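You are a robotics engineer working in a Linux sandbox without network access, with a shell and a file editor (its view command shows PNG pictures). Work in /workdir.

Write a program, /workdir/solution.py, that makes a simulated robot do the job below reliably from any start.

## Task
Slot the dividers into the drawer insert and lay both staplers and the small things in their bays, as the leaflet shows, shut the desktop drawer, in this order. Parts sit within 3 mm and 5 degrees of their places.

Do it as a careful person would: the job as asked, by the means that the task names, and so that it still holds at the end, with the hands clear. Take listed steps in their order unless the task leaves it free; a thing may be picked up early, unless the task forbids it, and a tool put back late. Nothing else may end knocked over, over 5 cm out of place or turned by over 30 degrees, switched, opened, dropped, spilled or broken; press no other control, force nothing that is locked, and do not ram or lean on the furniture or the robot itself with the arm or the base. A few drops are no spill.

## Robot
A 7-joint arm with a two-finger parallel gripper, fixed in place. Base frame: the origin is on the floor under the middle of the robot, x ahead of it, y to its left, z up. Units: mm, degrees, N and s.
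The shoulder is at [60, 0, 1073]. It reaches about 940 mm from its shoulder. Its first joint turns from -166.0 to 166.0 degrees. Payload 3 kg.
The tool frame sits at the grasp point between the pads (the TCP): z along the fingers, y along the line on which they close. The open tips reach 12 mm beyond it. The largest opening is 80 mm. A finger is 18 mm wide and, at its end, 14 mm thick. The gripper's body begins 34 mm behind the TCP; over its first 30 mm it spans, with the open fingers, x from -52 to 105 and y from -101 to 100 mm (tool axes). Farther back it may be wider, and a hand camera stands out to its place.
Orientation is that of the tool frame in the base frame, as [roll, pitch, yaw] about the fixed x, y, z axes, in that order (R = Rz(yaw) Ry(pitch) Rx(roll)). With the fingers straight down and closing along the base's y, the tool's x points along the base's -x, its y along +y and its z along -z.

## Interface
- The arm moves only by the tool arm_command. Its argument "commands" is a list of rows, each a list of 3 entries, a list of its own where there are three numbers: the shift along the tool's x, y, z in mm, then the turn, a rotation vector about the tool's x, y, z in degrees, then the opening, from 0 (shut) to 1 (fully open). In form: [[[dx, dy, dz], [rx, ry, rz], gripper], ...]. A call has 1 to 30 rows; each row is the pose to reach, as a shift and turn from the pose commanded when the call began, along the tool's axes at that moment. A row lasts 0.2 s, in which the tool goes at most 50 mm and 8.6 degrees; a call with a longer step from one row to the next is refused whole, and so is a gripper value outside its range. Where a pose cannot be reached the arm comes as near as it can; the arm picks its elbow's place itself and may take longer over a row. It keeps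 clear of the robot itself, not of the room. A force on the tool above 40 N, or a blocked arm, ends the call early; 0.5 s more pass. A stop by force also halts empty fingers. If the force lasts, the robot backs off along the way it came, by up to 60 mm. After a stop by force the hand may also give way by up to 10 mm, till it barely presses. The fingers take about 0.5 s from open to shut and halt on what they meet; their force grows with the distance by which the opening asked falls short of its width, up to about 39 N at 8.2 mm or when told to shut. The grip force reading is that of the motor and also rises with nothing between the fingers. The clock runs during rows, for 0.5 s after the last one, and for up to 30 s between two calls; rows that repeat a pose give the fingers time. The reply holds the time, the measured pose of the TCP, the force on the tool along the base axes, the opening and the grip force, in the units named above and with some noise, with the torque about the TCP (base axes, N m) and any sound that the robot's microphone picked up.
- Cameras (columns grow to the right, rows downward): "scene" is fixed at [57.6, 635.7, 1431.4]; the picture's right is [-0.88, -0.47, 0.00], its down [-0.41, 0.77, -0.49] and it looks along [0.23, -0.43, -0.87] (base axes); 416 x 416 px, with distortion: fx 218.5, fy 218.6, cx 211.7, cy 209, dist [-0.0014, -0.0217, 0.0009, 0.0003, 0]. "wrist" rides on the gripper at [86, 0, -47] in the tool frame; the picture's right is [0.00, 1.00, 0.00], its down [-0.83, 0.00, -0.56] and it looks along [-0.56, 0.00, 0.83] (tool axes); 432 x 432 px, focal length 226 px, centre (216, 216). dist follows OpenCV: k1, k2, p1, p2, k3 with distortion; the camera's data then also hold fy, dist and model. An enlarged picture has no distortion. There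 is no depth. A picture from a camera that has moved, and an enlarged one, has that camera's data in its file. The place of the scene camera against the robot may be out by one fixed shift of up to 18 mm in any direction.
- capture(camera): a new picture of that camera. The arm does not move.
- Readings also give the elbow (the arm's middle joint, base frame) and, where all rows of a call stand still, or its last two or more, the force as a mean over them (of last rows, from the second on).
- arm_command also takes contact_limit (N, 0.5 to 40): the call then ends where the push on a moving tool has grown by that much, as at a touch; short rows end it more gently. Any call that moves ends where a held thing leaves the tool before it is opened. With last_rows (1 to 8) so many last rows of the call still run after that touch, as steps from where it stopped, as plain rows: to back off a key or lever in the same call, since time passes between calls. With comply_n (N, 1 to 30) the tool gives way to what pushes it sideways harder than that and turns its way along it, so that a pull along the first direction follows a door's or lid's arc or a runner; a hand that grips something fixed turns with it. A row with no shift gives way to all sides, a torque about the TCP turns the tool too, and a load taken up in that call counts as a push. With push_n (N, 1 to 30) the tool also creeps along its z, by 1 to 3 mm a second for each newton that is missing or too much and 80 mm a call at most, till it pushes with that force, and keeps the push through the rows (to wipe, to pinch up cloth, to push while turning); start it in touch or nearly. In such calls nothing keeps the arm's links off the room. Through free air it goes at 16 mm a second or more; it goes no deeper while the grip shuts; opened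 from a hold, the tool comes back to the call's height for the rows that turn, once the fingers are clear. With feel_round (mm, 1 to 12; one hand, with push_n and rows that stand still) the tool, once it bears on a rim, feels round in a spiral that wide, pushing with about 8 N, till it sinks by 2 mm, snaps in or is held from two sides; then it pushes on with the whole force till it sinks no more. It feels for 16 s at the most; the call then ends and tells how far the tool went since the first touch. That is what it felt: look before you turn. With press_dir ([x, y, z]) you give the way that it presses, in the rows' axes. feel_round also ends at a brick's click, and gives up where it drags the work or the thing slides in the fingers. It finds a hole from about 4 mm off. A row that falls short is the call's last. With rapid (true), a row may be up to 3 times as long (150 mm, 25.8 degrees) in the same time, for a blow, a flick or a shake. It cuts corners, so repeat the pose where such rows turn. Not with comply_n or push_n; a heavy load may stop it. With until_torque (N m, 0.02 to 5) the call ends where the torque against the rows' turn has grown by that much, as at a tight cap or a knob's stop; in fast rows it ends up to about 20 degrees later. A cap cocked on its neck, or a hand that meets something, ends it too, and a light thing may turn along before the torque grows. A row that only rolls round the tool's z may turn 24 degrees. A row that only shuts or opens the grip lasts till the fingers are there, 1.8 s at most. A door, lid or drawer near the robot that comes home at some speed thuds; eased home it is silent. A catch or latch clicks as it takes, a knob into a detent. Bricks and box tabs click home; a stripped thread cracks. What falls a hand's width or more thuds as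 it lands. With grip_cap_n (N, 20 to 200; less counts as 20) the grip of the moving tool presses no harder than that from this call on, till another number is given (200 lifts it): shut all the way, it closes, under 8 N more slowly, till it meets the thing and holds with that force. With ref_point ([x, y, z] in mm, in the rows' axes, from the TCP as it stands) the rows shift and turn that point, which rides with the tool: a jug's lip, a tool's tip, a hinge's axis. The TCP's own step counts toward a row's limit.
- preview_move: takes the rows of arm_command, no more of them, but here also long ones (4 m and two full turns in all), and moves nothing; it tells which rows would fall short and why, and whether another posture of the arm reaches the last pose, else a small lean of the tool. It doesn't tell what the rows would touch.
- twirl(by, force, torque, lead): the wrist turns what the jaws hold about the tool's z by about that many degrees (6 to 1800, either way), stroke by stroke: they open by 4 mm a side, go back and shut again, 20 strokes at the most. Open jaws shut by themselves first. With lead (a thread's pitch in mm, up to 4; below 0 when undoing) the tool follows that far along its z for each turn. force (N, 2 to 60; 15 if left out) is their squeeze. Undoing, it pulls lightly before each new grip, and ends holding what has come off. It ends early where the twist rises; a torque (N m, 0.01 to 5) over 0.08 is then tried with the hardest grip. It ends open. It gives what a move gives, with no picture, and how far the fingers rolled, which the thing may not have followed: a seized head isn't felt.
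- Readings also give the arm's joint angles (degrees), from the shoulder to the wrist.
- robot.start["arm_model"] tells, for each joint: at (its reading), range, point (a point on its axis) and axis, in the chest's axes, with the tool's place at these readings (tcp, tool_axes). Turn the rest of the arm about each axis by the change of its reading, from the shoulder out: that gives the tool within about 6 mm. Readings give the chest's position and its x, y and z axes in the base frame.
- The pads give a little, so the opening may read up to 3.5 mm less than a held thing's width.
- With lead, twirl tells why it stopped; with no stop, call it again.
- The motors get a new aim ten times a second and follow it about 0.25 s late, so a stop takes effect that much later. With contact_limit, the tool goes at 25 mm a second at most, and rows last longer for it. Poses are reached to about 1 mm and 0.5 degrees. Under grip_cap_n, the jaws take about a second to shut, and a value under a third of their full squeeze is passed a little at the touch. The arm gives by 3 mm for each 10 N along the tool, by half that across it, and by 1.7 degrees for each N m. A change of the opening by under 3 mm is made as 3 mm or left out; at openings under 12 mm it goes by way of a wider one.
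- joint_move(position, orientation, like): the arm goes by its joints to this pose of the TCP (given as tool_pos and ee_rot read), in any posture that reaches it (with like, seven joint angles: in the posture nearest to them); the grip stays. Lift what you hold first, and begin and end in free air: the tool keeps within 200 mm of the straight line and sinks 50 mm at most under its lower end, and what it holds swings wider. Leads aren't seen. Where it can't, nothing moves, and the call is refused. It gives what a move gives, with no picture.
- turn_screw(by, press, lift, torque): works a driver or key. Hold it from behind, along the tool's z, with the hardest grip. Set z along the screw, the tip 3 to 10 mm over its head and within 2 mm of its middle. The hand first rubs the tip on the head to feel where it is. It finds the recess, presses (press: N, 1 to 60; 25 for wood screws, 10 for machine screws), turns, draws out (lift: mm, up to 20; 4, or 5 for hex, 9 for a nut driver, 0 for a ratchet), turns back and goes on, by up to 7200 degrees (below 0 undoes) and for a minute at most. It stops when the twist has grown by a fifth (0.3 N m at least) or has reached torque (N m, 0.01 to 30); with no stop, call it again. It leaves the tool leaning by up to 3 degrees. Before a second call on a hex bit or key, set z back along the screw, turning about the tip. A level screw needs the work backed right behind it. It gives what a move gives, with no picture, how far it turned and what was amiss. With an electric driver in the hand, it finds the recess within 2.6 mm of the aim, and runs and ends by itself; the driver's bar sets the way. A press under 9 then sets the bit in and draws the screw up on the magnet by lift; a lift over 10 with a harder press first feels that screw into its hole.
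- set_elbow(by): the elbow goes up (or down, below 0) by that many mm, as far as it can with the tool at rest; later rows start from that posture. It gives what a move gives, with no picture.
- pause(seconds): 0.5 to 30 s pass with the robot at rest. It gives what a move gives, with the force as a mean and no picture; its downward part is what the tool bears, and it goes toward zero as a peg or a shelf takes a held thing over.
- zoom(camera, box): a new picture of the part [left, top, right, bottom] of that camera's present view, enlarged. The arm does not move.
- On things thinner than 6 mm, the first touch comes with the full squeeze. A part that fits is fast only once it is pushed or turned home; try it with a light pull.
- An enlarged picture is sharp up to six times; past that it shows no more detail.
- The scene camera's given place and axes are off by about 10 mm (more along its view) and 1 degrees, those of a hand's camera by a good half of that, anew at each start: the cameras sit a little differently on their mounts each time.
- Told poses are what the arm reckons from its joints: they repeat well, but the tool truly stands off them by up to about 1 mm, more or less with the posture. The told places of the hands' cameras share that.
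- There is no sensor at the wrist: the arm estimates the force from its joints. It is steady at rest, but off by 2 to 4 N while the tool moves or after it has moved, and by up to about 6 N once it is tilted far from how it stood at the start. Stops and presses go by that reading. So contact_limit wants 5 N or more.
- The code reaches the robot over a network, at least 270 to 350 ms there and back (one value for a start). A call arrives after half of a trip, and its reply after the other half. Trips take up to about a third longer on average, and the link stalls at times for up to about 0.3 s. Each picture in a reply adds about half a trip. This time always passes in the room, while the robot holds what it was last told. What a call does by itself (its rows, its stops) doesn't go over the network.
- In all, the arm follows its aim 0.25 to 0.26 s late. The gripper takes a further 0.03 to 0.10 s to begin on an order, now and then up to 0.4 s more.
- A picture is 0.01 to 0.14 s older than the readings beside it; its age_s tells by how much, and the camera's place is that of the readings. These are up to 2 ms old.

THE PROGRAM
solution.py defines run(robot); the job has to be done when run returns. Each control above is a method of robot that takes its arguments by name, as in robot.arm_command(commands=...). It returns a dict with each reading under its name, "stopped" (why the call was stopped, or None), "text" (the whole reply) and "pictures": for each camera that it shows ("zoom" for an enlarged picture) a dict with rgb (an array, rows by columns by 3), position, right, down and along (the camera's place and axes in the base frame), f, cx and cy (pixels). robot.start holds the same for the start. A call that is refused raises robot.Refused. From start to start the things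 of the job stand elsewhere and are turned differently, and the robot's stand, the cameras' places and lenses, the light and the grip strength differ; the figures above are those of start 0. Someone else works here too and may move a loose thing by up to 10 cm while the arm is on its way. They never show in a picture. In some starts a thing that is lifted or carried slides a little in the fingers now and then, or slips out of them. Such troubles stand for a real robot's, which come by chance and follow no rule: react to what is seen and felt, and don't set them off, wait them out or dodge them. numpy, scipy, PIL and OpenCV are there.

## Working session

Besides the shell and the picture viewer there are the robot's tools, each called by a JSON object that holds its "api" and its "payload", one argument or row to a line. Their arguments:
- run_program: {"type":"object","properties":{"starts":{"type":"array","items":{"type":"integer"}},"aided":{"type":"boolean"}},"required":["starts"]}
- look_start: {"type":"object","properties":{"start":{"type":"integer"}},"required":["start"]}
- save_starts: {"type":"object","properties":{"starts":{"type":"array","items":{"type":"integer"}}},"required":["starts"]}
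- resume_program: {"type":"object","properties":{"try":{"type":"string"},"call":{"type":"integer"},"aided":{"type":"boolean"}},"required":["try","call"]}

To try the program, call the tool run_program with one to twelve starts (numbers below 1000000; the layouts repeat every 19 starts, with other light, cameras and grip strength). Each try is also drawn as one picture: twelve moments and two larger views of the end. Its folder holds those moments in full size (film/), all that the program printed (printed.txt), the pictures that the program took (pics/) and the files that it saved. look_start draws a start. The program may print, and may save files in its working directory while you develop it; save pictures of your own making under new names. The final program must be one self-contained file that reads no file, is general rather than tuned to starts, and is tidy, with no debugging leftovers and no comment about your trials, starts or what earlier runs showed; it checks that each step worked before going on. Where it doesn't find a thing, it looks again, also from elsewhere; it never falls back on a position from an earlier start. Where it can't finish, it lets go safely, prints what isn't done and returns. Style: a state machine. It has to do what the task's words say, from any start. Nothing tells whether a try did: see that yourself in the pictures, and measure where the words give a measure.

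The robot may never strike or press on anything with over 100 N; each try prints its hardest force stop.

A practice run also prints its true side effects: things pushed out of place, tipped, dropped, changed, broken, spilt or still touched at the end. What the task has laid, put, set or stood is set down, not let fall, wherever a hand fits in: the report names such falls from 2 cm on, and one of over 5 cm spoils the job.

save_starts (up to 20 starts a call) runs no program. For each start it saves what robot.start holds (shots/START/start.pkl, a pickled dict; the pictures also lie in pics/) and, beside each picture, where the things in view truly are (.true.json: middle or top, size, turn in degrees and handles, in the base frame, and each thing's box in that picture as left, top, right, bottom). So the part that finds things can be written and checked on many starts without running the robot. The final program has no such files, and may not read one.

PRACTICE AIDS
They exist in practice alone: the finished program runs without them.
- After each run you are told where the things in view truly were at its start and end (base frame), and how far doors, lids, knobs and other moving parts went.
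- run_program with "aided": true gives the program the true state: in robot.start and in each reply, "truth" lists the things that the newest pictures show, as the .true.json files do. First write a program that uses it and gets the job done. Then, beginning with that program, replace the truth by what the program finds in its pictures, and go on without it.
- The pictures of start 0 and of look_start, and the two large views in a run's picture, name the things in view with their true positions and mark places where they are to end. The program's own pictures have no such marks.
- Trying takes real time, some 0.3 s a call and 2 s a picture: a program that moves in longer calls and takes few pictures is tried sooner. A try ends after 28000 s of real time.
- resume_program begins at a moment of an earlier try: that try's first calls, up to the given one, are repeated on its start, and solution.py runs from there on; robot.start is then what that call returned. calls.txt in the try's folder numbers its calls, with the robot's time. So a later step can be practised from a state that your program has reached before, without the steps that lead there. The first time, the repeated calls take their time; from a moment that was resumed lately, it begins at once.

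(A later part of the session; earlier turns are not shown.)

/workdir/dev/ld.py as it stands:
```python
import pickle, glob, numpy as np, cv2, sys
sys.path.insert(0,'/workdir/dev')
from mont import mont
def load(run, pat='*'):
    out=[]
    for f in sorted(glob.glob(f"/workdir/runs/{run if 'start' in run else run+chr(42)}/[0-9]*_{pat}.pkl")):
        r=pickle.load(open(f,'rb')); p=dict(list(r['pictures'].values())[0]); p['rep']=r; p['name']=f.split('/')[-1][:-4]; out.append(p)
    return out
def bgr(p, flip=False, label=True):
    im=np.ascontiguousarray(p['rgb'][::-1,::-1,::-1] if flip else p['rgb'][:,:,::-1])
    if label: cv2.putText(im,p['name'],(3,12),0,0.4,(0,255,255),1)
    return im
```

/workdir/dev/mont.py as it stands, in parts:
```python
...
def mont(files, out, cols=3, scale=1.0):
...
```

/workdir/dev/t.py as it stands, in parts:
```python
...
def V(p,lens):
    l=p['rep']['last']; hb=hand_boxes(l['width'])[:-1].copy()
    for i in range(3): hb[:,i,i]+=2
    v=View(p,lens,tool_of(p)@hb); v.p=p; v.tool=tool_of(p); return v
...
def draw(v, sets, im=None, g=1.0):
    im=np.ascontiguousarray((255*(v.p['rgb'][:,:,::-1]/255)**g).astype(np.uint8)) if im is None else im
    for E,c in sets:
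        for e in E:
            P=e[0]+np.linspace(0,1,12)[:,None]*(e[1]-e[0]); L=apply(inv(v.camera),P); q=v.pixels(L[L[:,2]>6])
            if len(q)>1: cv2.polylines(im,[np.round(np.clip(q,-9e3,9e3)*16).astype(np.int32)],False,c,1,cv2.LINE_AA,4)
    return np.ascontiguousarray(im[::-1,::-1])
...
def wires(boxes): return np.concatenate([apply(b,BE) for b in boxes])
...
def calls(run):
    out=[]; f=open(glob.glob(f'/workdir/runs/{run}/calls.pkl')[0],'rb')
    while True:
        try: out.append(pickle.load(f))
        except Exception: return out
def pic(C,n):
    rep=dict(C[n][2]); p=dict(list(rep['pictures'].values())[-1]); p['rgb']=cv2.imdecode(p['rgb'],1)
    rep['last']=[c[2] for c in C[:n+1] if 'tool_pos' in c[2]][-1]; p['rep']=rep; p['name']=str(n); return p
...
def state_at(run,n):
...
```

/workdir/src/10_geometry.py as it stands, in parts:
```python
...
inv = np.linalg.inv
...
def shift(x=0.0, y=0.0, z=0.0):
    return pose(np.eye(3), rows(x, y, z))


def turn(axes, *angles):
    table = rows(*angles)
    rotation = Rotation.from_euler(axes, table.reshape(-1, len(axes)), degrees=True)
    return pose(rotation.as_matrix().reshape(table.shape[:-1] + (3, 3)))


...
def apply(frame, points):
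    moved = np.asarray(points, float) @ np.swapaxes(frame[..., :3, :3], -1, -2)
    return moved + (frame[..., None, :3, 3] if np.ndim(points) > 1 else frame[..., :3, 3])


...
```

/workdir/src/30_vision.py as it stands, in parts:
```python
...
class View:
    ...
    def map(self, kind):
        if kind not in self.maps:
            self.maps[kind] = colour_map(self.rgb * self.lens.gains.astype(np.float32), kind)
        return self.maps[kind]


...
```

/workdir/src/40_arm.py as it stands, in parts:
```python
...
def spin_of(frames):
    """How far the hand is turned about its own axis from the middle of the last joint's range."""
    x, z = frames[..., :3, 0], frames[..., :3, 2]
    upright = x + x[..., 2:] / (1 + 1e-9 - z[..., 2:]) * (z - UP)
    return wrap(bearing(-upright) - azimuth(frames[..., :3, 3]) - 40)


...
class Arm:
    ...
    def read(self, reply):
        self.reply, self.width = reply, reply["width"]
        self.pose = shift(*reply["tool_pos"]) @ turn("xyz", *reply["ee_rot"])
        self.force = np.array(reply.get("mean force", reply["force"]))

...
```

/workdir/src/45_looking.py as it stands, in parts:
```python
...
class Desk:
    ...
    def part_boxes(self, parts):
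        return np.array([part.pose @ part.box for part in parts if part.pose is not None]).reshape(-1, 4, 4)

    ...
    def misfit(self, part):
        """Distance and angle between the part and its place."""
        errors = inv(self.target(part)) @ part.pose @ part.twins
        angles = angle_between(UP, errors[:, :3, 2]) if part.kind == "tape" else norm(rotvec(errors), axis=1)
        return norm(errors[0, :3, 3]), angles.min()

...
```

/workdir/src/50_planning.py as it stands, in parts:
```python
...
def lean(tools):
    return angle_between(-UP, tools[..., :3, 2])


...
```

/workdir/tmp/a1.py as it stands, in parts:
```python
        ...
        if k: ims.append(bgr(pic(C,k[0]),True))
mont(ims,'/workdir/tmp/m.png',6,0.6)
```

{"api": "run_program", "payload": {
  "starts": [28,29,30,31,32,33,34,35],
  "aided": true
}}

```text
start 28: the program ran to its end; ended at 445 s after 213 calls; force stops 0; side effects: none; picture: runs/022_start28/film.png
truly, at the start (base frame, mm): plain divider middle [192.0, 700.0, 766.0], turned -47.0 degrees; plain divider middle [240.0, 647.0, 766.0], turned -47.0 degrees; notched divider middle [265.0, 620.0, 766.0], turned -47.0 degrees; short divider middle [217.0, 674.0, 766.0], turned -47.0 degrees; red stapler middle [559.0, 283.0, 773.0], turned 135.0 degrees; blue stapler middle [609.0, 232.0, 773.0], turned 135.0 degrees; yellow staple refill middle [616.0, 54.0, 757.0], turned -30.0 degrees; green staple remover middle [736.0, 130.0, 757.0], turned 149.0 degrees; orange tape roll middle [730.0, 239.0, 757.0], turned -45.0 degrees; desktop drawer middle [358.0, 414.0, 777.0], slid to 200.0 (shut 0.0, open 200.0); drawer insert middle [394.0, 451.0, 776.0], turned -45.0 degrees; divider rack middle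 [228.0, 660.0, 750.0], turned -47.0 degrees
truly, at the end (base frame, mm): plain divider middle [341.0, 500.0, 781.0], turned -45.0 degrees; plain divider middle [306.0, 622.0, 748.0], turned 133.0 degrees; short divider middle [216.0, 675.0, 766.0], turned -47.0 degrees; red stapler middle [559.0, 283.0, 773.0], turned 135.0 degrees; blue stapler middle [609.0, 232.0, 773.0], turned 135.0 degrees; desktop drawer middle [358.0, 414.0, 777.0], slid to 200.0 (shut 0.0, open 200.0); drawer insert middle [392.0, 449.0, 776.0], turned -45.0 degrees; divider rack middle [227.0, 661.0, 750.0], turned -47.0 degrees; desktop drawer unit middle [541.0, 598.0, 792.0], turned -45.0 degrees
truly, parts that move: desktop drawer slides from 0 (shut) to 200 (open) mm: 200 at the start, 200 to 200 on the way, 200 at the end

start 29: the program ran to its end; ended at 887 s after 425 calls; force stops 0; side effects: none; picture: runs/022_start29/film.png
truly, at the start (base frame, mm): plain divider middle [161.0, 672.0, 766.0], turned -48.0 degrees; plain divider middle [209.0, 619.0, 766.0], turned -48.0 degrees; notched divider middle [233.0, 592.0, 766.0], turned -48.0 degrees; short divider middle [186.0, 646.0, 766.0], turned -48.0 degrees; red stapler middle [559.0, 283.0, 773.0], turned 135.0 degrees; blue stapler middle [610.0, 232.0, 773.0], turned 135.0 degrees; yellow staple refill middle [632.0, 93.0, 759.0], turned 29.0 degrees; green staple remover middle [688.0, 194.0, 765.0], turned -125.0 degrees; orange tape roll middle [786.0, 156.0, 749.0], turned 4.0 degrees; desktop drawer middle [358.0, 414.0, 777.0], slid to 200.0 (shut 0.0, open 200.0); drawer insert middle [394.0, 450.0, 776.0], turned -45.0 degrees; desktop drawer unit middle [541.0, 598.0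, 792.0], turned -45.0 degrees; stationery board middle [615.0, 226.0, 744.0], turned -45.0 degrees; divider rack middle [197.0, 632.0, 750.0], turned -48.0 degrees
truly, at the end (base frame, mm): plain divider middle [343.0, 499.0, 781.0], turned -45.0 degrees; plain divider middle [393.0, 450.0, 781.0], turned -45.0 degrees; notched divider middle [452.0, 514.0, 801.0], turned -45.0 degrees; short divider middle [186.0, 646.0, 766.0], turned -48.0 degrees; red stapler middle [559.0, 283.0, 773.0], turned 135.0 degrees; blue stapler middle [610.0, 232.0, 773.0], turned 135.0 degrees; yellow staple refill middle [632.0, 93.0, 759.0], turned 29.0 degrees; green staple remover middle [688.0, 194.0, 765.0], turned -125.0 degrees; orange tape roll middle [786.0, 156.0, 749.0], turned 4.0 degrees; desktop drawer middle [358.0, 414.0, 777.0], slid to 200.0 (shut 0.0, open 200.0); desktop drawer unit middle [541.0, 598.0, 792.0], turned -45.0 degrees; drawer leaflet middle [674.0, 808.0, 873.0], turned -46.0 degrees; drawer insert middle [394.0, 448.0, 776.0], turned -45.0 degrees; divider rack middle [197.0, 632.0, 750.0], turned -48.0 degrees
truly, parts that move: desktop drawer slides from 0 (shut) to 200 (open) mm: 200 at the start, 200 to 200 on the way, 200 at the end

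start 30: the program ran to its end; ended at 1125 s after 565 calls; force stops 0; side effects: none; picture: runs/022_start30/film.png
truly, at the start (base frame, mm): plain divider middle [288.0, 730.0, 766.0], turned -49.0 degrees; plain divider middle [335.0, 675.0, 766.0], turned -49.0 degrees; notched divider middle [359.0, 648.0, 766.0], turned -49.0 degrees; short divider middle [313.0, 703.0, 766.0], turned -49.0 degrees; red stapler middle [665.0, 318.0, 773.0], turned 135.0 degrees; blue stapler middle [737.0, 305.0, 773.0], turned -54.0 degrees; yellow staple refill middle [728.0, 172.0, 759.0], turned -96.0 degrees; green staple remover middle [816.0, 138.0, 757.0], turned 55.0 degrees; orange tape roll middle [787.0, 244.0, 757.0], turned -11.0 degrees; desktop drawer middle [464.0, 450.0, 777.0], slid to 200.0 (shut 0.0, open 200.0)
truly, at the end (base frame, mm): plain divider middle [448.0, 543.0, 781.0], turned -46.0 degrees; plain divider middle [350.0, 614.0, 747.0], turned -48.0 degrees; short divider middle [303.0, 713.0, 766.0], turned -48.0 degrees; red stapler middle [665.0, 318.0, 773.0], turned 135.0 degrees; blue stapler middle [737.0, 305.0, 773.0], turned -54.0 degrees; yellow staple refill middle [728.0, 172.0, 759.0], turned -96.0 degrees; green staple remover middle [816.0, 138.0, 757.0], turned 55.0 degrees; orange tape roll middle [787.0, 244.0, 757.0], turned -11.0 degrees; desktop drawer middle [462.0, 453.0, 777.0], slid to 198.8 (shut 0.0, open 200.0); drawer insert middle [498.0, 491.0, 776.0], turned -46.0 degrees; divider rack middle [313.0, 699.0, 750.0], turned -48.0 degrees; desktop drawer unit middle [646.0, 633.0, 792.0], turned -46.0 degrees
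truly, parts that move: desktop drawer slides from 0 (shut) to 200 (open) mm: 200 at the start, 198.8 to 200 on the way, 198.8 at the end

start 31: the program ran to its end; ended at 1861 s after 918 calls; force stops 0; side effects: none; picture: runs/022_start31/film.png
truly, at the start (base frame, mm): plain divider middle [212.0, 732.0, 766.0], turned -52.0 degrees; plain divider middle [257.0, 675.0, 766.0], turned -52.0 degrees; notched divider middle [279.0, 646.0, 766.0], turned -52.0 degrees; short divider middle [236.0, 704.0, 766.0], turned -52.0 degrees; red stapler middle [594.0, 318.0, 773.0], turned 135.0 degrees; blue stapler middle [593.0, 221.0, 773.0], turned -39.0 degrees; yellow staple refill middle [678.0, 176.0, 759.0], turned 47.0 degrees; green staple remover middle [753.0, 276.0, 765.0], turned -70.0 degrees; orange tape roll middle [773.0, 191.0, 754.0], turned -130.0 degrees; desktop drawer middle [393.0, 450.0, 777.0], slid to 200.0 (shut 0.0, open 200.0); stationery board middle [651.0, 262.0, 744.0], turned -45.0 degrees
truly, at the end (base frame, mm): plain divider middle [379.0, 539.0, 781.0], turned 135.0 degrees; plain divider middle [480.0, 439.0, 781.0], turned 135.0 degrees; notched divider middle [429.0, 489.0, 781.0], turned 135.0 degrees; short divider middle [526.0, 585.0, 862.0], turned -135.0 degrees; red stapler middle [594.0, 318.0, 773.0], turned 135.0 degrees; blue stapler middle [593.0, 221.0, 773.0], turned -39.0 degrees; yellow staple refill middle [678.0, 176.0, 759.0], turned 47.0 degrees; green staple remover middle [753.0, 276.0, 765.0], turned -70.0 degrees; orange tape roll middle [773.0, 191.0, 754.0], turned -130.0 degrees; desktop drawer middle [394.0, 450.0, 777.0], slid to 199.1 (shut 0.0, open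 200.0); desktop drawer unit middle [576.0, 633.0, 792.0], turned -45.0 degrees; drawer insert middle [430.0, 488.0, 776.0], turned -45.0 degrees; drawer leaflet middle [771.0, 785.0, 873.0], turned -42.0 degrees; divider rack middle [248.0, 698.0, 750.0], turned -63.0 degrees; stationery board middle [651.0, 262.0, 744.0], turned -45.0 degrees
truly, parts that move: desktop drawer slides from 0 (shut) to 200 (open) mm: 200 at the start, 199.1 to 200 on the way, 199.1 at the end

start 32: the program ran to its end; ended at 1783 s after 807 calls; force stops 0; side effects: none; picture: runs/022_start32/film.png
truly, at the start (base frame, mm): plain divider middle [199.0, 584.0, 766.0], turned -34.0 degrees; plain divider middle [259.0, 544.0, 766.0], turned -34.0 degrees; notched divider middle [288.0, 524.0, 766.0], turned -34.0 degrees; short divider middle [229.0, 565.0, 766.0], turned -34.0 degrees; red stapler middle [629.0, 212.0, 773.0], turned 135.0 degrees; blue stapler middle [709.0, 188.0, 773.0], turned 152.0 degrees; yellow staple refill middle [680.0, 7.0, 759.0], turned -44.0 degrees; green staple remover middle [739.0, 107.0, 765.0], turned -45.0 degrees; orange tape roll middle [844.0, 93.0, 749.0], turned -174.0 degrees; desktop drawer middle [428.0, 343.0, 777.0], slid to 200.0 (shut 0.0, open 200.0); stationery board middle [686.0, 156.0, 744.0], turned -45.0 degrees
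truly, at the end (base frame, mm): plain divider middle [412.0, 432.0, 781.0], turned -45.0 degrees; plain divider middle [266.0, 539.0, 762.0], turned -24.0 degrees; notched divider middle [518.0, 411.0, 786.0], turned 79.0 degrees; short divider middle [248.0, 553.0, 766.0], turned -34.0 degrees; red stapler middle [629.0, 212.0, 773.0], turned 135.0 degrees; blue stapler middle [709.0, 188.0, 773.0], turned 152.0 degrees; yellow staple refill middle [680.0, 7.0, 759.0], turned -44.0 degrees; desktop drawer middle [429.0, 344.0, 777.0], slid to 200.0 (shut 0.0, open 200.0); drawer insert middle [463.0, 381.0, 776.0], turned -45.0 degrees; stationery board middle [686.0, 156.0, 744.0], turned -45.0 degrees; desktop drawer unit middle [612.0, 527.0, 792.0], turned -45.0 degrees; divider rack middle [264.0, 542.0, 750.0], turned -34.0 degrees
truly, parts that move: desktop drawer slides from 0 (shut) to 200 (open) mm: 200 at the start, 199.9 to 200 on the way, 200 at the end

start 33: the program ran to its end; ended at 930 s after 451 calls; force stops 0; side effects: none; picture: runs/022_start33/film.png
truly, at the start (base frame, mm): plain divider middle [175.0, 700.0, 766.0], turned -54.0 degrees; plain divider middle [217.0, 642.0, 766.0], turned -54.0 degrees; notched divider middle [239.0, 613.0, 766.0], turned -54.0 degrees; short divider middle [197.0, 672.0, 766.0], turned -54.0 degrees; red stapler middle [753.0, 391.0, 773.0], turned 105.0 degrees; blue stapler middle [631.0, 246.0, 773.0], turned -47.0 degrees; yellow staple refill middle [720.0, 211.0, 759.0], turned -15.0 degrees; green staple remover middle [781.0, 179.0, 757.0], turned -45.0 degrees; orange tape roll middle [801.0, 288.0, 757.0], turned -122.0 degrees; desktop drawer middle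 [428.0, 485.0, 777.0], slid to 200.0 (shut 0.0, open 200.0); stationery board middle [693.0, 300.0, 744.0], turned -45.0 degrees
truly, at the end (base frame, mm): plain divider middle [412.0, 571.0, 781.0], turned 135.0 degrees; plain divider middle [462.0, 521.0, 781.0], turned 135.0 degrees; notched divider middle [240.0, 612.0, 766.0], turned -54.0 degrees; short divider middle [198.0, 671.0, 766.0], turned -54.0 degrees; red stapler middle [753.0, 391.0, 773.0], turned 105.0 degrees; blue stapler middle [631.0, 246.0, 773.0], turned -47.0 degrees; yellow staple refill middle [720.0, 211.0, 759.0], turned -15.0 degrees; green staple remover middle [781.0, 179.0, 757.0], turned -45.0 degrees; orange tape roll middle [801.0, 288.0, 757.0], turned -122.0 degrees; desktop drawer middle [428.0, 485.0, 777.0], slid to 200.0 (shut 0.0, open 200.0); stationery board middle [693.0, 300.0, 744.0], turned -45.0 degrees
truly, parts that move: desktop drawer slides from 0 (shut) to 200 (open) mm: 200 at the start, 200 to 200 on the way, 200 at the end

start 34: the program ran to its end; ended at 531 s after 270 calls; force stops 0; side effects: none; picture: runs/022_start34/film.png
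truly, at the start (base frame, mm): plain divider middle [218.0, 799.0, 766.0], turned -50.0 degrees; plain divider middle [264.0, 744.0, 766.0], turned -50.0 degrees; notched divider middle [288.0, 716.0, 766.0], turned -50.0 degrees; short divider middle [242.0, 772.0, 766.0], turned -50.0 degrees; red stapler middle [594.0, 389.0, 773.0], turned 135.0 degrees; blue stapler middle [716.0, 471.0, 769.0], turned 46.0 degrees; yellow staple refill middle [593.0, 221.0, 759.0], turned -164.0 degrees; green staple remover middle [658.0, 277.0, 765.0], turned -146.0 degrees; orange tape roll middle [765.0, 345.0, 757.0], turned -45.0 degrees; desktop drawer middle [393.0, 520.0, 777.0], slid to 200.0 (shut 0.0, open 200.0)
truly, at the end (base frame, mm): plain divider middle [377.0, 606.0, 781.0], turned -45.0 degrees; plain divider middle [427.0, 556.0, 781.0], turned 135.0 degrees; notched divider middle [477.0, 505.0, 781.0], turned 135.0 degrees; short divider middle [242.0, 773.0, 766.0], turned -49.0 degrees; red stapler middle [594.0, 389.0, 773.0], turned 135.0 degrees; blue stapler middle [716.0, 471.0, 769.0], turned 46.0 degrees; yellow staple refill middle [593.0, 221.0, 759.0], turned -164.0 degrees; green staple remover middle [658.0, 277.0, 765.0], turned -146.0 degrees; orange tape roll middle [765.0, 345.0, 757.0], turned -45.0 degrees; desktop drawer middle [393.0, 520.0, 777.0], slid to 200.0 (shut 0.0, open 200.0); drawer insert middle [428.0, 555.0, 776.0], turned -45.0 degrees; stationery board middle [650.0, 332.0, 744.0], turned -45.0 degrees
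truly, parts that move: desktop drawer slides from 0 (shut) to 200 (open) mm: 200 at the start, 200 to 200 on the way, 200 at the end

start 35: the program ran to its end; ended at 825 s after 402 calls; force stops 0; side effects: none; picture: runs/022_start35/film.png
truly, at the start (base frame, mm): plain divider middle [184.0, 627.0, 766.0], turned -54.0 degrees; plain divider middle [226.0, 568.0, 766.0], turned -54.0 degrees; notched divider middle [247.0, 539.0, 766.0], turned -54.0 degrees; short divider middle [207.0, 598.0, 766.0], turned -54.0 degrees; red stapler middle [594.0, 247.0, 773.0], turned 135.0 degrees; blue stapler middle [645.0, 197.0, 773.0], turned 135.0 degrees; yellow staple refill middle [608.0, 43.0, 756.0], turned -128.0 degrees; green staple remover middle [746.0, 103.0, 763.0], turned -98.0 degrees; orange tape roll middle [765.0, 204.0, 757.0], turned -45.0 degrees; desktop drawer middle [393.0, 379.0, 777.0], slid to 200.0 (shut 0.0, open 200.0); stationery board middle [651.0, 191.0, 744.0], turned -45.0 degrees; drawer insert middle [429.0, 415.0, 776.0], turned -45.0 degrees
truly, at the end (base frame, mm): plain divider middle [378.0, 466.0, 781.0], turned 135.0 degrees; plain divider middle [428.0, 416.0, 781.0], turned -45.0 degrees; notched divider middle [246.0, 539.0, 766.0], turned -54.0 degrees; short divider middle [206.0, 598.0, 766.0], turned -54.0 degrees; red stapler middle [594.0, 247.0, 773.0], turned 135.0 degrees; blue stapler middle [645.0, 197.0, 773.0], turned 135.0 degrees; yellow staple refill middle [608.0, 43.0, 756.0], turned -128.0 degrees; green staple remover middle [746.0, 103.0, 763.0], turned -98.0 degrees; orange tape roll middle [765.0, 204.0, 757.0], turned -45.0 degrees; desktop drawer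 middle [393.0, 379.0, 777.0], slid to 200.0 (shut 0.0, open 200.0); stationery board middle [651.0, 191.0, 744.0], turned -45.0 degrees; drawer insert middle [429.0, 415.0, 776.0], turned -45.0 degrees
truly, parts that move: desktop drawer slides from 0 (shut) to 200 (open) mm: 200 at the start, 200 to 200 on the way, 200 at the end
```

```bash
cd /workdir && cat > dev/sl.sh <<'E'
#!/bin/sh
# compact story of a run
grep -E "INJ|^[A-Z]+ \(|^The|^Not|Trace|Error|seen|carry|stroke|left the tool|let go" runs/$1/log.txt | sed -E 's/ +/ /g; s/ misfit.*//; s/tcp in part //; s/ spin.*drop/ drop/; s/ divider//; s/\] yaw/]/g; s/ \[[0-9.]+, [0-9.]+\]$//; s/ F \[.*//' | cut -c1-130
E
chmod +x dev/sl.sh; for s in 33 34; do echo == $s; dev/sl.sh 022_start$s | tail -8; done; tail -12 runs/022_start33/log.txt | cut -c1-200
```

```text
== 33
SQUARE (notched): it left the fingers
 seen [-217.7 345.7 776.7] -104.9 tilt 32.4 | TRUE [-223.4 -95.2 766. ] -8.8 tilt 0
The notched leaves no room for the fingers.
The notched is nowhere in sight.
 seen [-217.7 345.7 776.7] -104.9 tilt 32.4 | TRUE [-223.4 -95.2 766. ] -8.8 tilt 0
The notched is nowhere in sight.
 seen [-217.7 345.7 776.7] -104.9 tilt 32.4 | TRUE [-223.4 -95.2 766. ] -8.8 tilt 0
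Not done: the notched is not in its place; the short divider is not in its place; the red stapler is not in its place; the blue st
== 34
RECOVER (notched): the arm stopped: out of reach
RECOVER (notched): the arm stopped: out of reach
RECOVER (notched): the arm stopped: out of reach
RECOVER (notched): the arm stopped: out of reach
RECOVER (notched): the arm stopped: out of reach
RECOVER (notched): the arm stopped: out of reach
LEAVE (notched): the arm stopped: out of reach
Not done: the notched is not in its place; the short divider is not in its place; the red stapler is not in its place; the blue st
      fit_divider notched divider support 0.30 n 192 (0.0s)
      fit_divider notched divider support 0.28 n 196 (0.0s)
      fit_divider notched divider support 0.25 n 204 (0.1s)
      fit_divider notched divider support 0.26 n 187 (0.0s)
      fit_divider notched divider support 0.09 n 182 (0.0s)
      fit_divider notched divider support 0.00 n 0 (0.0s)
      fit_divider notched divider support 0.23 n 57 (0.1s)
The notched divider is nowhere in sight.
   seen [-217.7  345.7  776.7] yaw -104.9 tilt 32.4 | TRUE [-223.4  -95.2  766. ] yaw -8.8 tilt 0 [748.0, 784.0] misfit [451.4  78.2]
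[449 t925 cpu51] CHOOSE notched divider
[449 t925 cpu51] LEAVE notched divider
Not done: the notched divider is not in its place; the short divider is not in its place; the red stapler is not in its place; the blue stapler is not in its place; the orange tape roll is not in its 
```

```bash
cd /workdir && dev/sl.sh 022_start33 | head -32; grep -A14 "SQUARE (notched" runs/022_start33/log.txt | cut -c1-150; echo; grep -B8 -m1 "out of reach" runs/022_start34/log.txt | cut -c1-200
```

```text
 seen [-330.9 -79.1 765.8] -8.5 tilt 0.0 | TRUE [-331.7 -79.3 766. ] -8.8 tilt 0
 carry final True [-0. -4.2 10.1] depth 20.0 open 20.0 w 4.0 lean 10 -> 10 drop 0
 >> 33 stopped in row 6: the held thing left the tool; the commanded pose is now the measured one
SQUARE (first plain): it left the fingers
 seen [-336.9 -81.5 762. ] -8.6 tilt 90.0 | TRUE [-338. -81.4 762. ] 174.2 tilt 90
 carry final False [ -6. -78. -0.] depth 8.0 open 52.0 w 36.0 lean 0 -> 0 drop 4
 >> 56 stopped in row 5: the held thing left the tool; the commanded pose is now the measured one
LAY (first plain): it left the fingers
 seen [-369.9 -97.4 746.1] 172.0 tilt 103.9 | TRUE [-371.2 -97.8 746. ] 172.2 tilt 104
 stroke False [-355.3 6. 759. ] 82.0 tilt 170.0 -> [-362. -41.6 759. ] 82.0 tilt 170.0 3
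 seen [-374.9 -105. 742.3] 171.5 tilt 93.4 | TRUE [-374.7 -105.6 742. ] 171.2 tilt 90
 carry final False [-12.5 78. -0. ] depth 1.5 open 52.0 w 36.0 lean 3 -> 0 drop 0
 INJECTED drop at [-386.2 -182.7 759.2] 81.5 tilt 176.6
TAKE (first plain): it left the fingers
 seen [-375. -104.4 742. ] 171.0 tilt 90.0 | TRUE [-375.4 -104.9 742. ] 171.2 tilt 90
 carry final False [-12.5 79.1 -0. ] depth 1.5 open 52.0 w 36.0 lean 5 -> 5 drop 0
 let go at [ -0.4 100.3 846.8]
 seen [ 0.1 100.3 844.9] -90.1 tilt 94.5 | TRUE [ -0.5 100.6 846. ] -89.8 tilt 90
 carry final True [-0. 1.4 17. ] depth 13.0 open 35.9 w 4.0 lean 44 -> 15 drop 0
SQUARE (first plain): the divider did not meet the unit's top
 seen [ -6.4 139.4 861.7] -89.9 tilt 0.8 | TRUE [ -8.4 139.4 862. ] 90.2 tilt 0
 carry final True [-0. -4.2 10.1] depth 20.0 open 20.0 w 4.0 lean 11 -> 10 drop 0
 let go at [-72.4 -0.1 781.1]
 seen [-72. -0.1 780.8] -0.2 tilt 0.0 | TRUE [-72.4 -0. 781. ] -179.8 tilt 0
 seen [-259.5 -89.9 765.8] -8.6 tilt 0.0 | TRUE [-260.9 -90.4 766. ] -8.8 tilt 0
 carry final True [ -0. -60. 10.] depth 20.0 open 20.0 w 4.0 lean 0 -> 0 drop 0
 INJECTED drop at [-268.5 -149.3 801.3] 81.4 tilt 179.9
TAKE (second plain): it left the fingers
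 seen [-259.6 -90.3 765.7] -8.6 tilt 0.1 | TRUE [-260.2 -91.1 766. ] -8.8 tilt 0
 carry final True [ -0. -60. 10.] depth 20.0 open 20.0 w 4.0 lean 0 -> 0 drop 0
 let go at [ -2.1 0.1 780.9]
 seen [ -1.6 -2. 780.9] -0.1 tilt 0.0 | TRUE [ -2.4 -2. 781. ] -179.8 tilt 0
SQUARE (notched divider): it left the fingers
   hold [ -0.  -60.2  10.1] w 0.0 F [-2.1  0.7 -1.6]
[303 t637 cpu39] RECOVER notched divider
[304 t639 cpu39] CHECK notched divider
      fit_edges insert support 0.99 n 1418 (0.1s)
      fit_edges insert support 0.99 n 1418 (0.1s)
   insert [ 0.2 -2.   0. ] yaw -0.0 tilt 0.0 | TRUE [ -1.  -2. 776.] yaw 0.2 tilt 0 [759.0, 793.0]
[308 t646 cpu39] FIND notched divider
      fit_divider short divider support 0.96 n 308 (0.1s)
      fit_divider notched divider support 0.97 n 435 (0.1s)
      fit_divider notched divider support 0.12 n 385 (0.0s)
      fit_divider notched divider support 0.12 n 363 (0.0s)
      fit_divider notched divider support 0.11 n 408 (0.0s)
      fit_divider notched divider support 0.15 n 397 (0.0s)
      fit_divider notched divider support 0.12 n 371 (0.0s)

   hold [-0.  -2.  11.9] w 4.0 F [-1.5  1.1  1.9]
[224 t446 cpu13] SQUARE notched divider
   hold [ 0.  -2.   9.4] w 4.0 F [0.1 0.8 3.7]
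[229 t463 cpu14] SLOT notched divider
      fit_held_end -1.1999999999996618 (0.0s)
   let go at [ 70.7   1.2 782.7] F [3.1 5.9 8. ] w 4.0
   hold [ 0.  -0.8  9.4] w 11.9 F [2.6 0.9 1.4]
[244 t491 cpu14] CHECK notched divider
  >> 246 out of reach, approached as far as the arm can: row 7 (row 7: joint 5, 6 at its end (1 is at the sho
```

```bash
cd /workdir && dev/sl.sh 022_start34 | grep -v RECOVER | tail -12; cat > dev/jl.py <<'E'
exec(open('/workdir/dev/t.py').read())
C=calls(sys.argv[1]); a,b=map(int,sys.argv[2].split('-')); lens,d=state_at(sys.argv[1],a)
for n in range(a,b+1):
    rep=C[n][2]
    if C[n][0] in('zoom','capture'): continue
    T=shift(*rep['tool_pos'])@turn('xyz',*rep['ee_rot'])
    print(n,apply(inv(d.drawer),T[:3,3]).round(),'lean %.0f spin %.0f'%(lean(T),spin_of(T)),np.round(rep['joint angles']))
E
python3 dev/jl.py 022_start34 212-248; grep -m1 "out of reach" runs/022_start34/calls.txt | cut -c1-400; python3 - <<'E'
exec(open('/workdir/dev/t.py').read())
C=calls('022_start34'); print(C[246][2]['text'][-700:]); print(C[0][2]['arm_model'])
E
```

```text
SQUARE (notched): it left the fingers
 seen [-193.2 37. 783.2] -90.9 tilt 91.6 | TRUE [-193.3 36.7 783. ] -0.1 tilt 90
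 carry final False [-6. 0.5 -0. ] depth 8.0 open 52.0 w 36.0 lean 16 -> 5 drop 6
 let go at [ -0.5 101.7 852. ]
 seen [ -1.1 99.5 846. ] -90.2 tilt 90.0 | TRUE [ -0.8 99.9 846. ] 89.9 tilt 90
 carry final True [-0. -2. 11.4] depth 20.0 open 36.9 w 4.0 lean 50 -> 35 drop 0
 let go at [ 70.7 1.2 782.7]
CHECK (notched): the arm stopped: out of reach
CHECK (notched): the arm stopped: out of reach
CHECK (notched): the arm stopped: out of reach
LEAVE (notched): the arm stopped: out of reach
Not done: the notched is not in its place; the short divider is not in its place; the red stapler is not in its place; the blue st
213 [  36.   90. 1014.] lean 0 spin 28 [ 57.  42.  -7.  65.   5.  73. -70.]
215 [   7.   63. 1014.] lean 0 spin -40 [ 68.  37. -18.  75.  11.  70.  -6.]
217 [ -32.   79. 1014.] lean 0 spin -108 [ 73.  44. -25.  65.  17.  75.  60.]
219 [ 12.  71. 925.] lean 50 spin -105 [ 47.  34.  11. 101.  92.  14. -22.]
220 [ 12.  71. 879.] lean 50 spin -105 [ 46.  39.  12.  98. 100.  14. -32.]
221 [ 12.  71. 868.] lean 50 spin -105 [ 46.  41.  12.  97. 101.  14. -34.]
222 [ -1.  91. 847.] lean 50 spin -105 [ 48.  46.  12.  90.  99.  12. -32.]
223 [ -1.  91. 848.] lean 51 spin -106 [ 47.  46.  12.  91. 100.  13. -33.]
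224 [ -2.  91. 873.] lean 50 spin -105 [ 48.  43.  12.  92.  95.  12. -27.]
225 [ -1.  91. 966.] lean 50 spin -105 [51. 32.  7. 98. 80. 15. -8.]
226 [ 20. 102. 968.] lean 20 spin -29 [ 74.  38. -24.  89.  11.  37. -14.]
227 [ 38. 111. 967.] lean 35 spin 43 [ 69.  61. -20.  44. -16.  85. -75.]
228 [ 38. 111. 910.] lean 35 spin 43 [ 69.  63. -20.  48. -17.  80. -72.]
229 [ 37. 112. 871.] lean 34 spin 43 [ 68.  66. -18.  48. -16.  77. -71.]
230 [ 38. 111. 915.] lean 35 spin 43 [ 69.  63. -19.  47. -17.  80. -72.]
231 [  79. -220.  917.] lean 35 spin 133 [  65.   -0.  -21.  145. -140.   -1.  -41.]
232 [  80. -221.  897.] lean 35 spin 133 [  65.    3.  -18.  143. -154.    1.  -24.]
234 [  80. -221.  905.] lean 35 spin 133 [  66.    2.  -19.  144. -149.    0.  -29.]
235 [ 70.  -8. 904.] lean 38 spin 135 [  65.   33.  -23.  100. -137.  -14.  -35.]
236 [ 70.  -8. 833.] lean 38 spin 135 [  51.   38.   -6.  101. -139.   -4.  -38.]
237 [ 70.  -1. 829.] lean 38 spin 135 [  52.   39.   -7.   99. -138.   -4.  -38.]
238 [ 70.  -1. 819.] lean 38 spin 135 [  50.   40.   -5.   99. -139.   -3.  -38.]
239 [ 70.  -4. 819.] lean 38 spin 135 [  50.   40.   -4.  100. -140.   -3.  -38.]
240 [ 70.  -3. 814.] lean 39 spin 135 [  50.   41.   -5.   99. -144.   -3.  -33.]
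241 [ 70.  -2. 809.] lean 35 spin 135 [  56.   43.  -12.   95. -139.   -9.  -34.]
242 [ 71.  -1. 792.] lean 35 spin 135 [  55.   45.  -11.   94. -139.   -8.  -35.]
243 [ 71.  -1. 792.] lean 35 spin 135 [  55.   45.  -11.   94. -139.   -8.  -35.]
244 [ 70. -19. 814.] lean 35 spin 134 [  54.   40.  -10.  100. -140.   -7.  -35.]
245 [ 70. -20. 899.] lean 35 spin 134 [  68.   34.  -27.  100. -137.  -18.  -32.]
246 [ 57. -12. 904.] lean 26 spin 99 [  65.   41.  -20.   83. -163.  -33.   30.]
247 [ 57. -27. 930.] lean 27 spin 99 [  67.   36.  -21.   87. -163.  -33.   30.]
248 [ 57. -27. 929.] lean 27 spin 98 [  67.   36.  -21.   87. -163.  -33.   30.]
clock: 495.3
tool_pos: [460.4, 508.0, 904.0]
ee_rot: [-164.7, -21.4, 8.1]
force: [-0.3, 2.3, 2.7]
wrist_torque: [-0.28, 0.18, -0.31]
width: 79.9
grasp_force: 0.0
joint angles: [65.0, 41.2, -19.5, 82.6, -162.8, -32.7, 29.6]
elbow: [198.0, 230.0, 1260.0]
out of reach, approached as far as the arm can: row 7 (row 7: joint 5, 6 at its end (1 is at the shoulder); short by 4.0 mm and 6.0 degrees)
joints allow a turn about the tool's z of: [90.0, -230.0]
chest position: [-0.1, -0.0, 1072.9]
chest axes: [[1.0, 0.0, 0.0001], [0.0, 1.0, 0.0], [-0.0001, 0.0, 1.0]]
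{'at': [61.86, -50.85, -35.89, 157.34, -28.9, 70.11, 47.93], 'range': [[-164.0, 164.0], [-99.0, 99.0], [-164.0, 164.0], [6.0, 174.0], [-164.0, 164.0], [-33.0, 179.0], [-209.0, 119.0]], 'point': [[60.0, 0.0, 0.0], [60.0, 0.0, 0.0], [-55.6, -216.1, 199.5], [7.0, -201.7, 251.4], [294.9, 58.0, 188.5], [294.9, 58.0, 188.5], [353.7, 123.4, 81.4]], 'axis': [[0.0, 0.0, 1.0], [-0.8818, 0.4716, 0.0], [-0.3657, -0.6838, 0.6314], [-0.5398, 0.7085, 0.4546], [0.6296, 0.6983, -0.3406], [-0.7426, 0.6697, 0.0002], [-0.0004, -0.0001, -1.0]], 'slides': [False, False, False, False, False, False, False], 'tcp': [353.7, 123.3, -18.6], 'tool_axes': [[-1.0, -0.0004, 0.0004], [-0.0004, 1.0, -0.0001], [-0.0004, -0.0001, -1.0]]}
```

```bash
cd /workdir && for s in 28 30; do echo == $s; dev/sl.sh 022_start$s | sed -n '/second plain/,$p' | uniq | head -24; done; tail -5 runs/022_start28/log.txt | cut -c1-100
```

```text
== 28
SQUARE (second plain): it left the fingers
 seen [-182.6 60.1 748.4] -0.0 tilt 107.2 | TRUE [-183. 60.1 748. ] 177.8 tilt 107
The second plain leaves no room for the fingers.
 seen [-211.2 30.1 766.3] -2.1 tilt 0.0 | TRUE [-210.7 29.8 766. ] -2.2 tilt 0
 carry final True [-0. -4.2 10.1] depth 20.0 open 20.0 w 4.0 lean 10 -> 10 drop 0
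 INJECTED drop at [-210.4 25.7 899. ] 88.0 tilt 170.2
SQUARE (notched): it left the fingers
 seen [-212. 32. 766.4] -2.1 tilt 0.2 | TRUE [-211.4 31.9 766. ] -2.2 tilt 0
 carry final True [-0. -4.2 10.1] depth 20.0 open 20.0 w 4.0 lean 10 -> 10 drop 0
 let go at [ 69.9 0.3 780.8]
 seen [ 69.9 -1.8 781.5] 0.0 tilt 0.1 | TRUE [ 69.9 -1.6 781. ] 179.8 tilt 0
 seen [-182.8 60.1 748.2] 0.1 tilt 106.5 | TRUE [-183. 60.1 748. ] 177.8 tilt 106
The second plain leaves no room for the fingers.
 seen [-182.7 60. 747.8] 0.0 tilt 106.5 | TRUE [-183. 60.1 748. ] 177.8 tilt 106
The second plain leaves no room for the fingers.
Not done: the second plain is not in its place; the short divider is not in its place; the red stapler is not in its place; the bl
== 30
SQUARE (second plain): it left the fingers
 seen [-153.3 -6.4 765. ] -0.0 tilt 1.2 | TRUE [-173.9 41.2 758. ] -3.0 tilt 0
 carry final True [-0. 2.2 14.1] depth 16.0 open 20.0 w 4.0 lean 14 -> 15 drop 0
TAKE (second plain): something was in the way
 seen [-153.4 -6.2 765. ] 0.0 tilt 0.8 | TRUE [-173.9 41.2 758. ] -3.0 tilt 0
 carry final True [ -0. -60. 10.] depth 20.0 open 20.0 w 4.0 lean 1 -> 0 drop 0
TAKE (second plain): the fingers closed to 6.8 mm instead of 4 mm
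 seen [-154.5 1. 763.2] 0.0 tilt 1.5 | TRUE [-173.9 41.2 758. ] -3.0 tilt 0
 carry final True [-0. -3.5 14.1] depth 16.0 open 20.0 w 4.0 lean 11 -> 10 drop 0
TAKE (second plain): something was in the way
 seen [-154.5 1.8 763.4] 0.1 tilt 1.5 | TRUE [-174.6 41.9 758. ] -3.0 tilt 0
 carry final True [ 0. -61.8 10.1] depth 20.0 open 23.5 w 4.0 lean 13 -> 10 drop 0
TAKE (second plain): something was in the way
 seen [-154.7 4. 763. ] 0.1 tilt 1.7 | TRUE [-174.6 41.9 758. ] -3.0 tilt 0
 carry final True [ -0. -22.7 19.9] depth 10.0 open 20.0 w 4.0 lean 17 -> 15 drop 0
TAKE (second plain): something was in the way
 seen [-154.2 2.1 764.4] -0.1 tilt 0.5 | TRUE [-174.6 41.9 758. ] -3.0 tilt 0
 carry final True [ -0. -73.4 17. ] depth 13.0 open 20.0 w 4.0 lean 15 -> 15 drop 0
TAKE (second plain): the fingers closed to 6.8 mm instead of 4 mm
 seen [-155.3 1.2 763.8] -0.0 tilt 1.3 | TRUE [-174.6 41.9 758. ] -3.0 tilt 0
 carry final True [ 0. -60. 17.] depth 13.0 open 22.3 w 4.0 lean 10 -> 0 drop 0
TAKE (second plain): the fingers closed to 9.2 mm instead of 4 mm
 seen [-156.7 2.2 763.1] -0.2 tilt 1.5 | TRUE [-188. 42.6 752. ] -4.0 tilt 56
 carry final True [-0. -3.5 14.1] depth 16.0 open 20.0 w 4.0 lean 12 -> 10 drop 0
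      plan_shift none (0.1s)
The second plain divider leaves no room for the fingers.
[211 t433 cpu34] CHOOSE second plain divider
[211 t433 cpu34] LEAVE second plain divider
Not done: the second plain divider is not in its place; the short divider is not in its place; the r
```

```bash
cd /workdir && cat > dev/sv.py <<'E'
# show the last three zooms before each given FIND result: RUN:n ...
exec(open('/workdir/dev/t.py').read())
ims=[]
for a in sys.argv[1:]:
    r,n=a.split(':'); n=int(n); C=calls(r); lens,d=state_at(r,n)
    for k in [k for k in range(n+1) if C[k][0]=='zoom'][-3:]:
        v=V(pic(C,k),lens); B=d.part_boxes(p for p in d.parts if not p.placed and p not in d.racked)
        im=draw(v,[(wires(B),(0,0,255))] if len(B) else []); cv2.putText(im,f'{r[-2:]}:{k}',(3,12),0,0.45,(0,255,255),1); ims.append(im)
mont(ims,'/workdir/tmp/m.png',3,0.9)
E
for s in 28 30; do grep -A60 "SQUARE (second" runs/022_start$s/log.txt | grep -m1 "] PLAN"; done; for s in 29 35; do echo == $s; dev/sl.sh 022_start$s | sed -n '/notched/,$p' | uniq | head -14; done
```

```text
[122 t240 cpu8] PLAN second plain divider
[248 t491 cpu15] PLAN second plain divider
== 29
SQUARE (notched): it left the fingers
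 seen [-53.6 50.9 801.8] -72.2 tilt 93.1 | TRUE [-53.1 50.4 801. ] -8.0 tilt 90
 carry final False [ -6. -60. -0.] depth 8.0 open 52.2 w 36.0 lean 8 -> 0 drop 4
 >> 278 stopped in row 6: the held thing left the tool; the commanded pose is now the measured one
LAY (notched): it left the fingers
 seen [-26.8 75.8 802.1] -86.5 tilt 92.0 | TRUE [-26.2 75.9 801. ] -139.0 tilt 90
 stroke True [ 48.9 80.5 816.1] 93.5 tilt 180.0 -> [ 44.6 29.7 816.1] 79.5 tilt 180.0 3
 seen [-175.6 354.7 772.6] -98.0 tilt 145.9 | TRUE [ -3.6 85.8 801. ] 0.0 tilt 93
The notched leaves no room for the fingers.
 seen [-177.6 350. 778.8] -101.4 tilt 142.9 | TRUE [ -3.6 85.8 801. ] 0.0 tilt 93
The notched leaves no room for the fingers.
 seen [-177.1 350.7 778.2] -100.6 tilt 145.8 | TRUE [ -3.6 85.8 801. ] 0.0 tilt 93
The notched leaves no room for the fingers.
Not done: the notched is not in its place; the short divider is not in its place; the red stapler is not in its place; the blue st
== 35
TAKE (notched): it left the fingers
The notched is nowhere in sight.
 seen [-217.8 -40.8 771. ] -9.2 tilt 0.1 | TRUE [-217.2 -41.4 766. ] -9.1 tilt 0
The notched is nowhere in sight.
 seen [-217.8 -40.8 771. ] -9.2 tilt 0.1 | TRUE [-217.2 -41.4 766. ] -9.1 tilt 0
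The notched is nowhere in sight.
 seen [-217.8 -40.8 771. ] -9.2 tilt 0.1 | TRUE [-217.2 -41.4 766. ] -9.1 tilt 0
Not done: the notched is not in its place; the short divider is not in its place; the red stapler is not in its place; the blue st
```

```bash
cd /workdir && grep -B40 -m1 "354.7" runs/022_start29/log.txt | grep "^\[" | tail -2; grep "^\[" runs/022_start29/log.txt | grep -A3 NUDGE | tail -4;  python3 dev/sv.py 022_start28:122 022_start30:248; for s in 31 32; do echo == $s; dev/sl.sh 022_start$s | sed -n '/second plain/,$p' | grep -v "^ >>" | uniq | head -24; done
```

```text
[322 t672 cpu26] NUDGE notched divider
[331 t698 cpu26] CHECK notched divider
[335 t702 cpu26] FIND notched divider
[399 t833 cpu32] PLAN notched divider
== 31
SQUARE (second plain): it left the fingers
 seen [-225.7 6.3 766.5] -18.2 tilt 0.1 | TRUE [-260.2 16.9 766. ] -18.3 tilt 0
 carry final True [-0. -4.2 10.1] depth 20.0 open 20.0 w 4.0 lean 10 -> 10 drop 0
 let go at [ -2.1 0.2 781. ]
 seen [ -2.1 -0.1 781.7] 0.3 tilt 0.1 | TRUE [-71.5 1. 781. ] 179.7 tilt 0
 seen [-260.9 16.2 766.4] -18.2 tilt 0.9 | TRUE [ -0.8 0.5 781. ] 179.7 tilt 0
 carry final True [-0. -4.2 10.1] depth 20.0 open 20.0 w 4.0 lean 10 -> 10 drop 0
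 INJECTED drop at [-259.7 20.2 836.7] -108.2 tilt 169.9
SQUARE (notched): it left the fingers
The notched is nowhere in sight.
 seen [-261. 16.6 771. ] 161.8 tilt 0.7 | TRUE [ -0.8 0.5 781. ] 179.7 tilt 0
 seen [-261.6 16.5 766.2] 162.0 tilt 0.7 | TRUE [ -0.8 0.5 781. ] 179.7 tilt 0
 carry final True [-0. -4.2 10.1] depth 20.0 open 12.0 w 4.0 lean 10 -> 10 drop 0
 let go at [ 70.1 0.5 781.1]
 seen [ 69.8 0.5 781.1] 0.7 tilt 0.1 | TRUE [ -0.8 0.5 781. ] -179.3 tilt 0
 seen [-294.7 29.6 766.4] -18.1 tilt 0.0 | TRUE [-293.3 30.6 766. ] -18.3 tilt 0
 carry final True [-0. -0. 20.] depth 10.0 open 20.0 w 4.0 lean 0 -> 0 drop 12
 INJECTED drop at [-294.4 29.5 905.2] 71.9 tilt 179.9
SQUARE (short): it left the fingers
 seen [-294.3 32.7 766.5] -17.9 tilt 0.2 | TRUE [-293.3 33.4 766. ] -18.3 tilt 0
 carry final True [-0. -0. 20.] depth 10.0 open 20.0 w 4.0 lean 0 -> 0 drop 12
SLOT (short): the divider did not go down its slots
 seen [ -1.6 139.3 861.6] 90.5 tilt 0.5 | TRUE [ -1.4 139.1 862. ] 90.7 tilt 0
 carry final True [-0. -0. 20.] depth 10.0 open 20.0 w 4.0 lean 1 -> 0 drop 12
== 32
SQUARE (second plain): it left the fingers
 seen [-277.3 -31.3 762. ] 11.2 tilt 90.0 | TRUE [-277.5 -31. 762. ] 12.9 tilt 90
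 carry final False [-8. 0. -0.] depth 6.0 open 52.0 w 36.0 lean 0 -> 0 drop 4
TAKE (second plain): the fingers closed to 38.9 mm instead of 36 mm
 seen [-273.9 -30.5 762. ] 11.3 tilt 90.0 | TRUE [-273.9 -30.3 762. ] 12.9 tilt 90
 carry final False [ -8. -14.7 -0. ] depth 6.0 open 52.0 w 36.0 lean 5 -> 5 drop 4
TAKE (second plain): the fingers closed to 39.2 mm instead of 36 mm
 seen [-271.5 -30.3 762. ] 11.3 tilt 90.0 | TRUE [-271.1 -30.3 762. ] 12.9 tilt 90
 carry final False [-8. 28. -0.] depth 6.0 open 52.0 w 36.0 lean 0 -> 0 drop 4
TAKE (second plain): the fingers closed to 38.9 mm instead of 36 mm
 seen [-268.5 -29.8 762. ] 11.2 tilt 90.0 | TRUE [-268.3 -30.3 762. ] 12.9 tilt 90
 carry final False [-8. 13.3 -0. ] depth 6.0 open 52.0 w 36.0 lean 5 -> 5 drop 4
TAKE (second plain): the fingers closed to 39.2 mm instead of 36 mm
 seen [-266.4 -29.6 762. ] 11.5 tilt 90.0 | TRUE [-266.1 -29.6 762. ] 12.9 tilt 90
 carry final False [ -8. -28. -0.] depth 6.0 open 52.0 w 36.0 lean 0 -> 0 drop 4
TAKE (second plain): the fingers closed to 39.2 mm instead of 36 mm
 seen [-264.2 -29.1 762. ] 11.4 tilt 90.0 | TRUE [-264. -28.9 762. ] 12.9 tilt 90
 carry final False [-6. 0.5 -0. ] depth 8.0 open 52.2 w 36.0 lean 7 -> 5 drop 6
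TAKE (second plain): the fingers closed to 39.5 mm instead of 36 mm
 seen [-261.9 -28.8 762. ] 11.5 tilt 90.0 | TRUE [-261.9 -28.2 762. ] 12.9 tilt 90
 carry final False [-7.9 -1.4 -0. ] depth 6.0 open 52.0 w 36.0 lean 10 -> 10 drop 4
TAKE (second plain): the fingers closed to 39.2 mm instead of 36 mm
 seen [-259.3 -28.1 762. ] 11.6 tilt 90.0 | TRUE [-259.1 -28.2 762. ] 12.9 tilt 90
 carry final False [ -8. -13.3 -0. ] depth 6.0 open 52.0 w 36.0 lean 5 -> 5 drop 4
```

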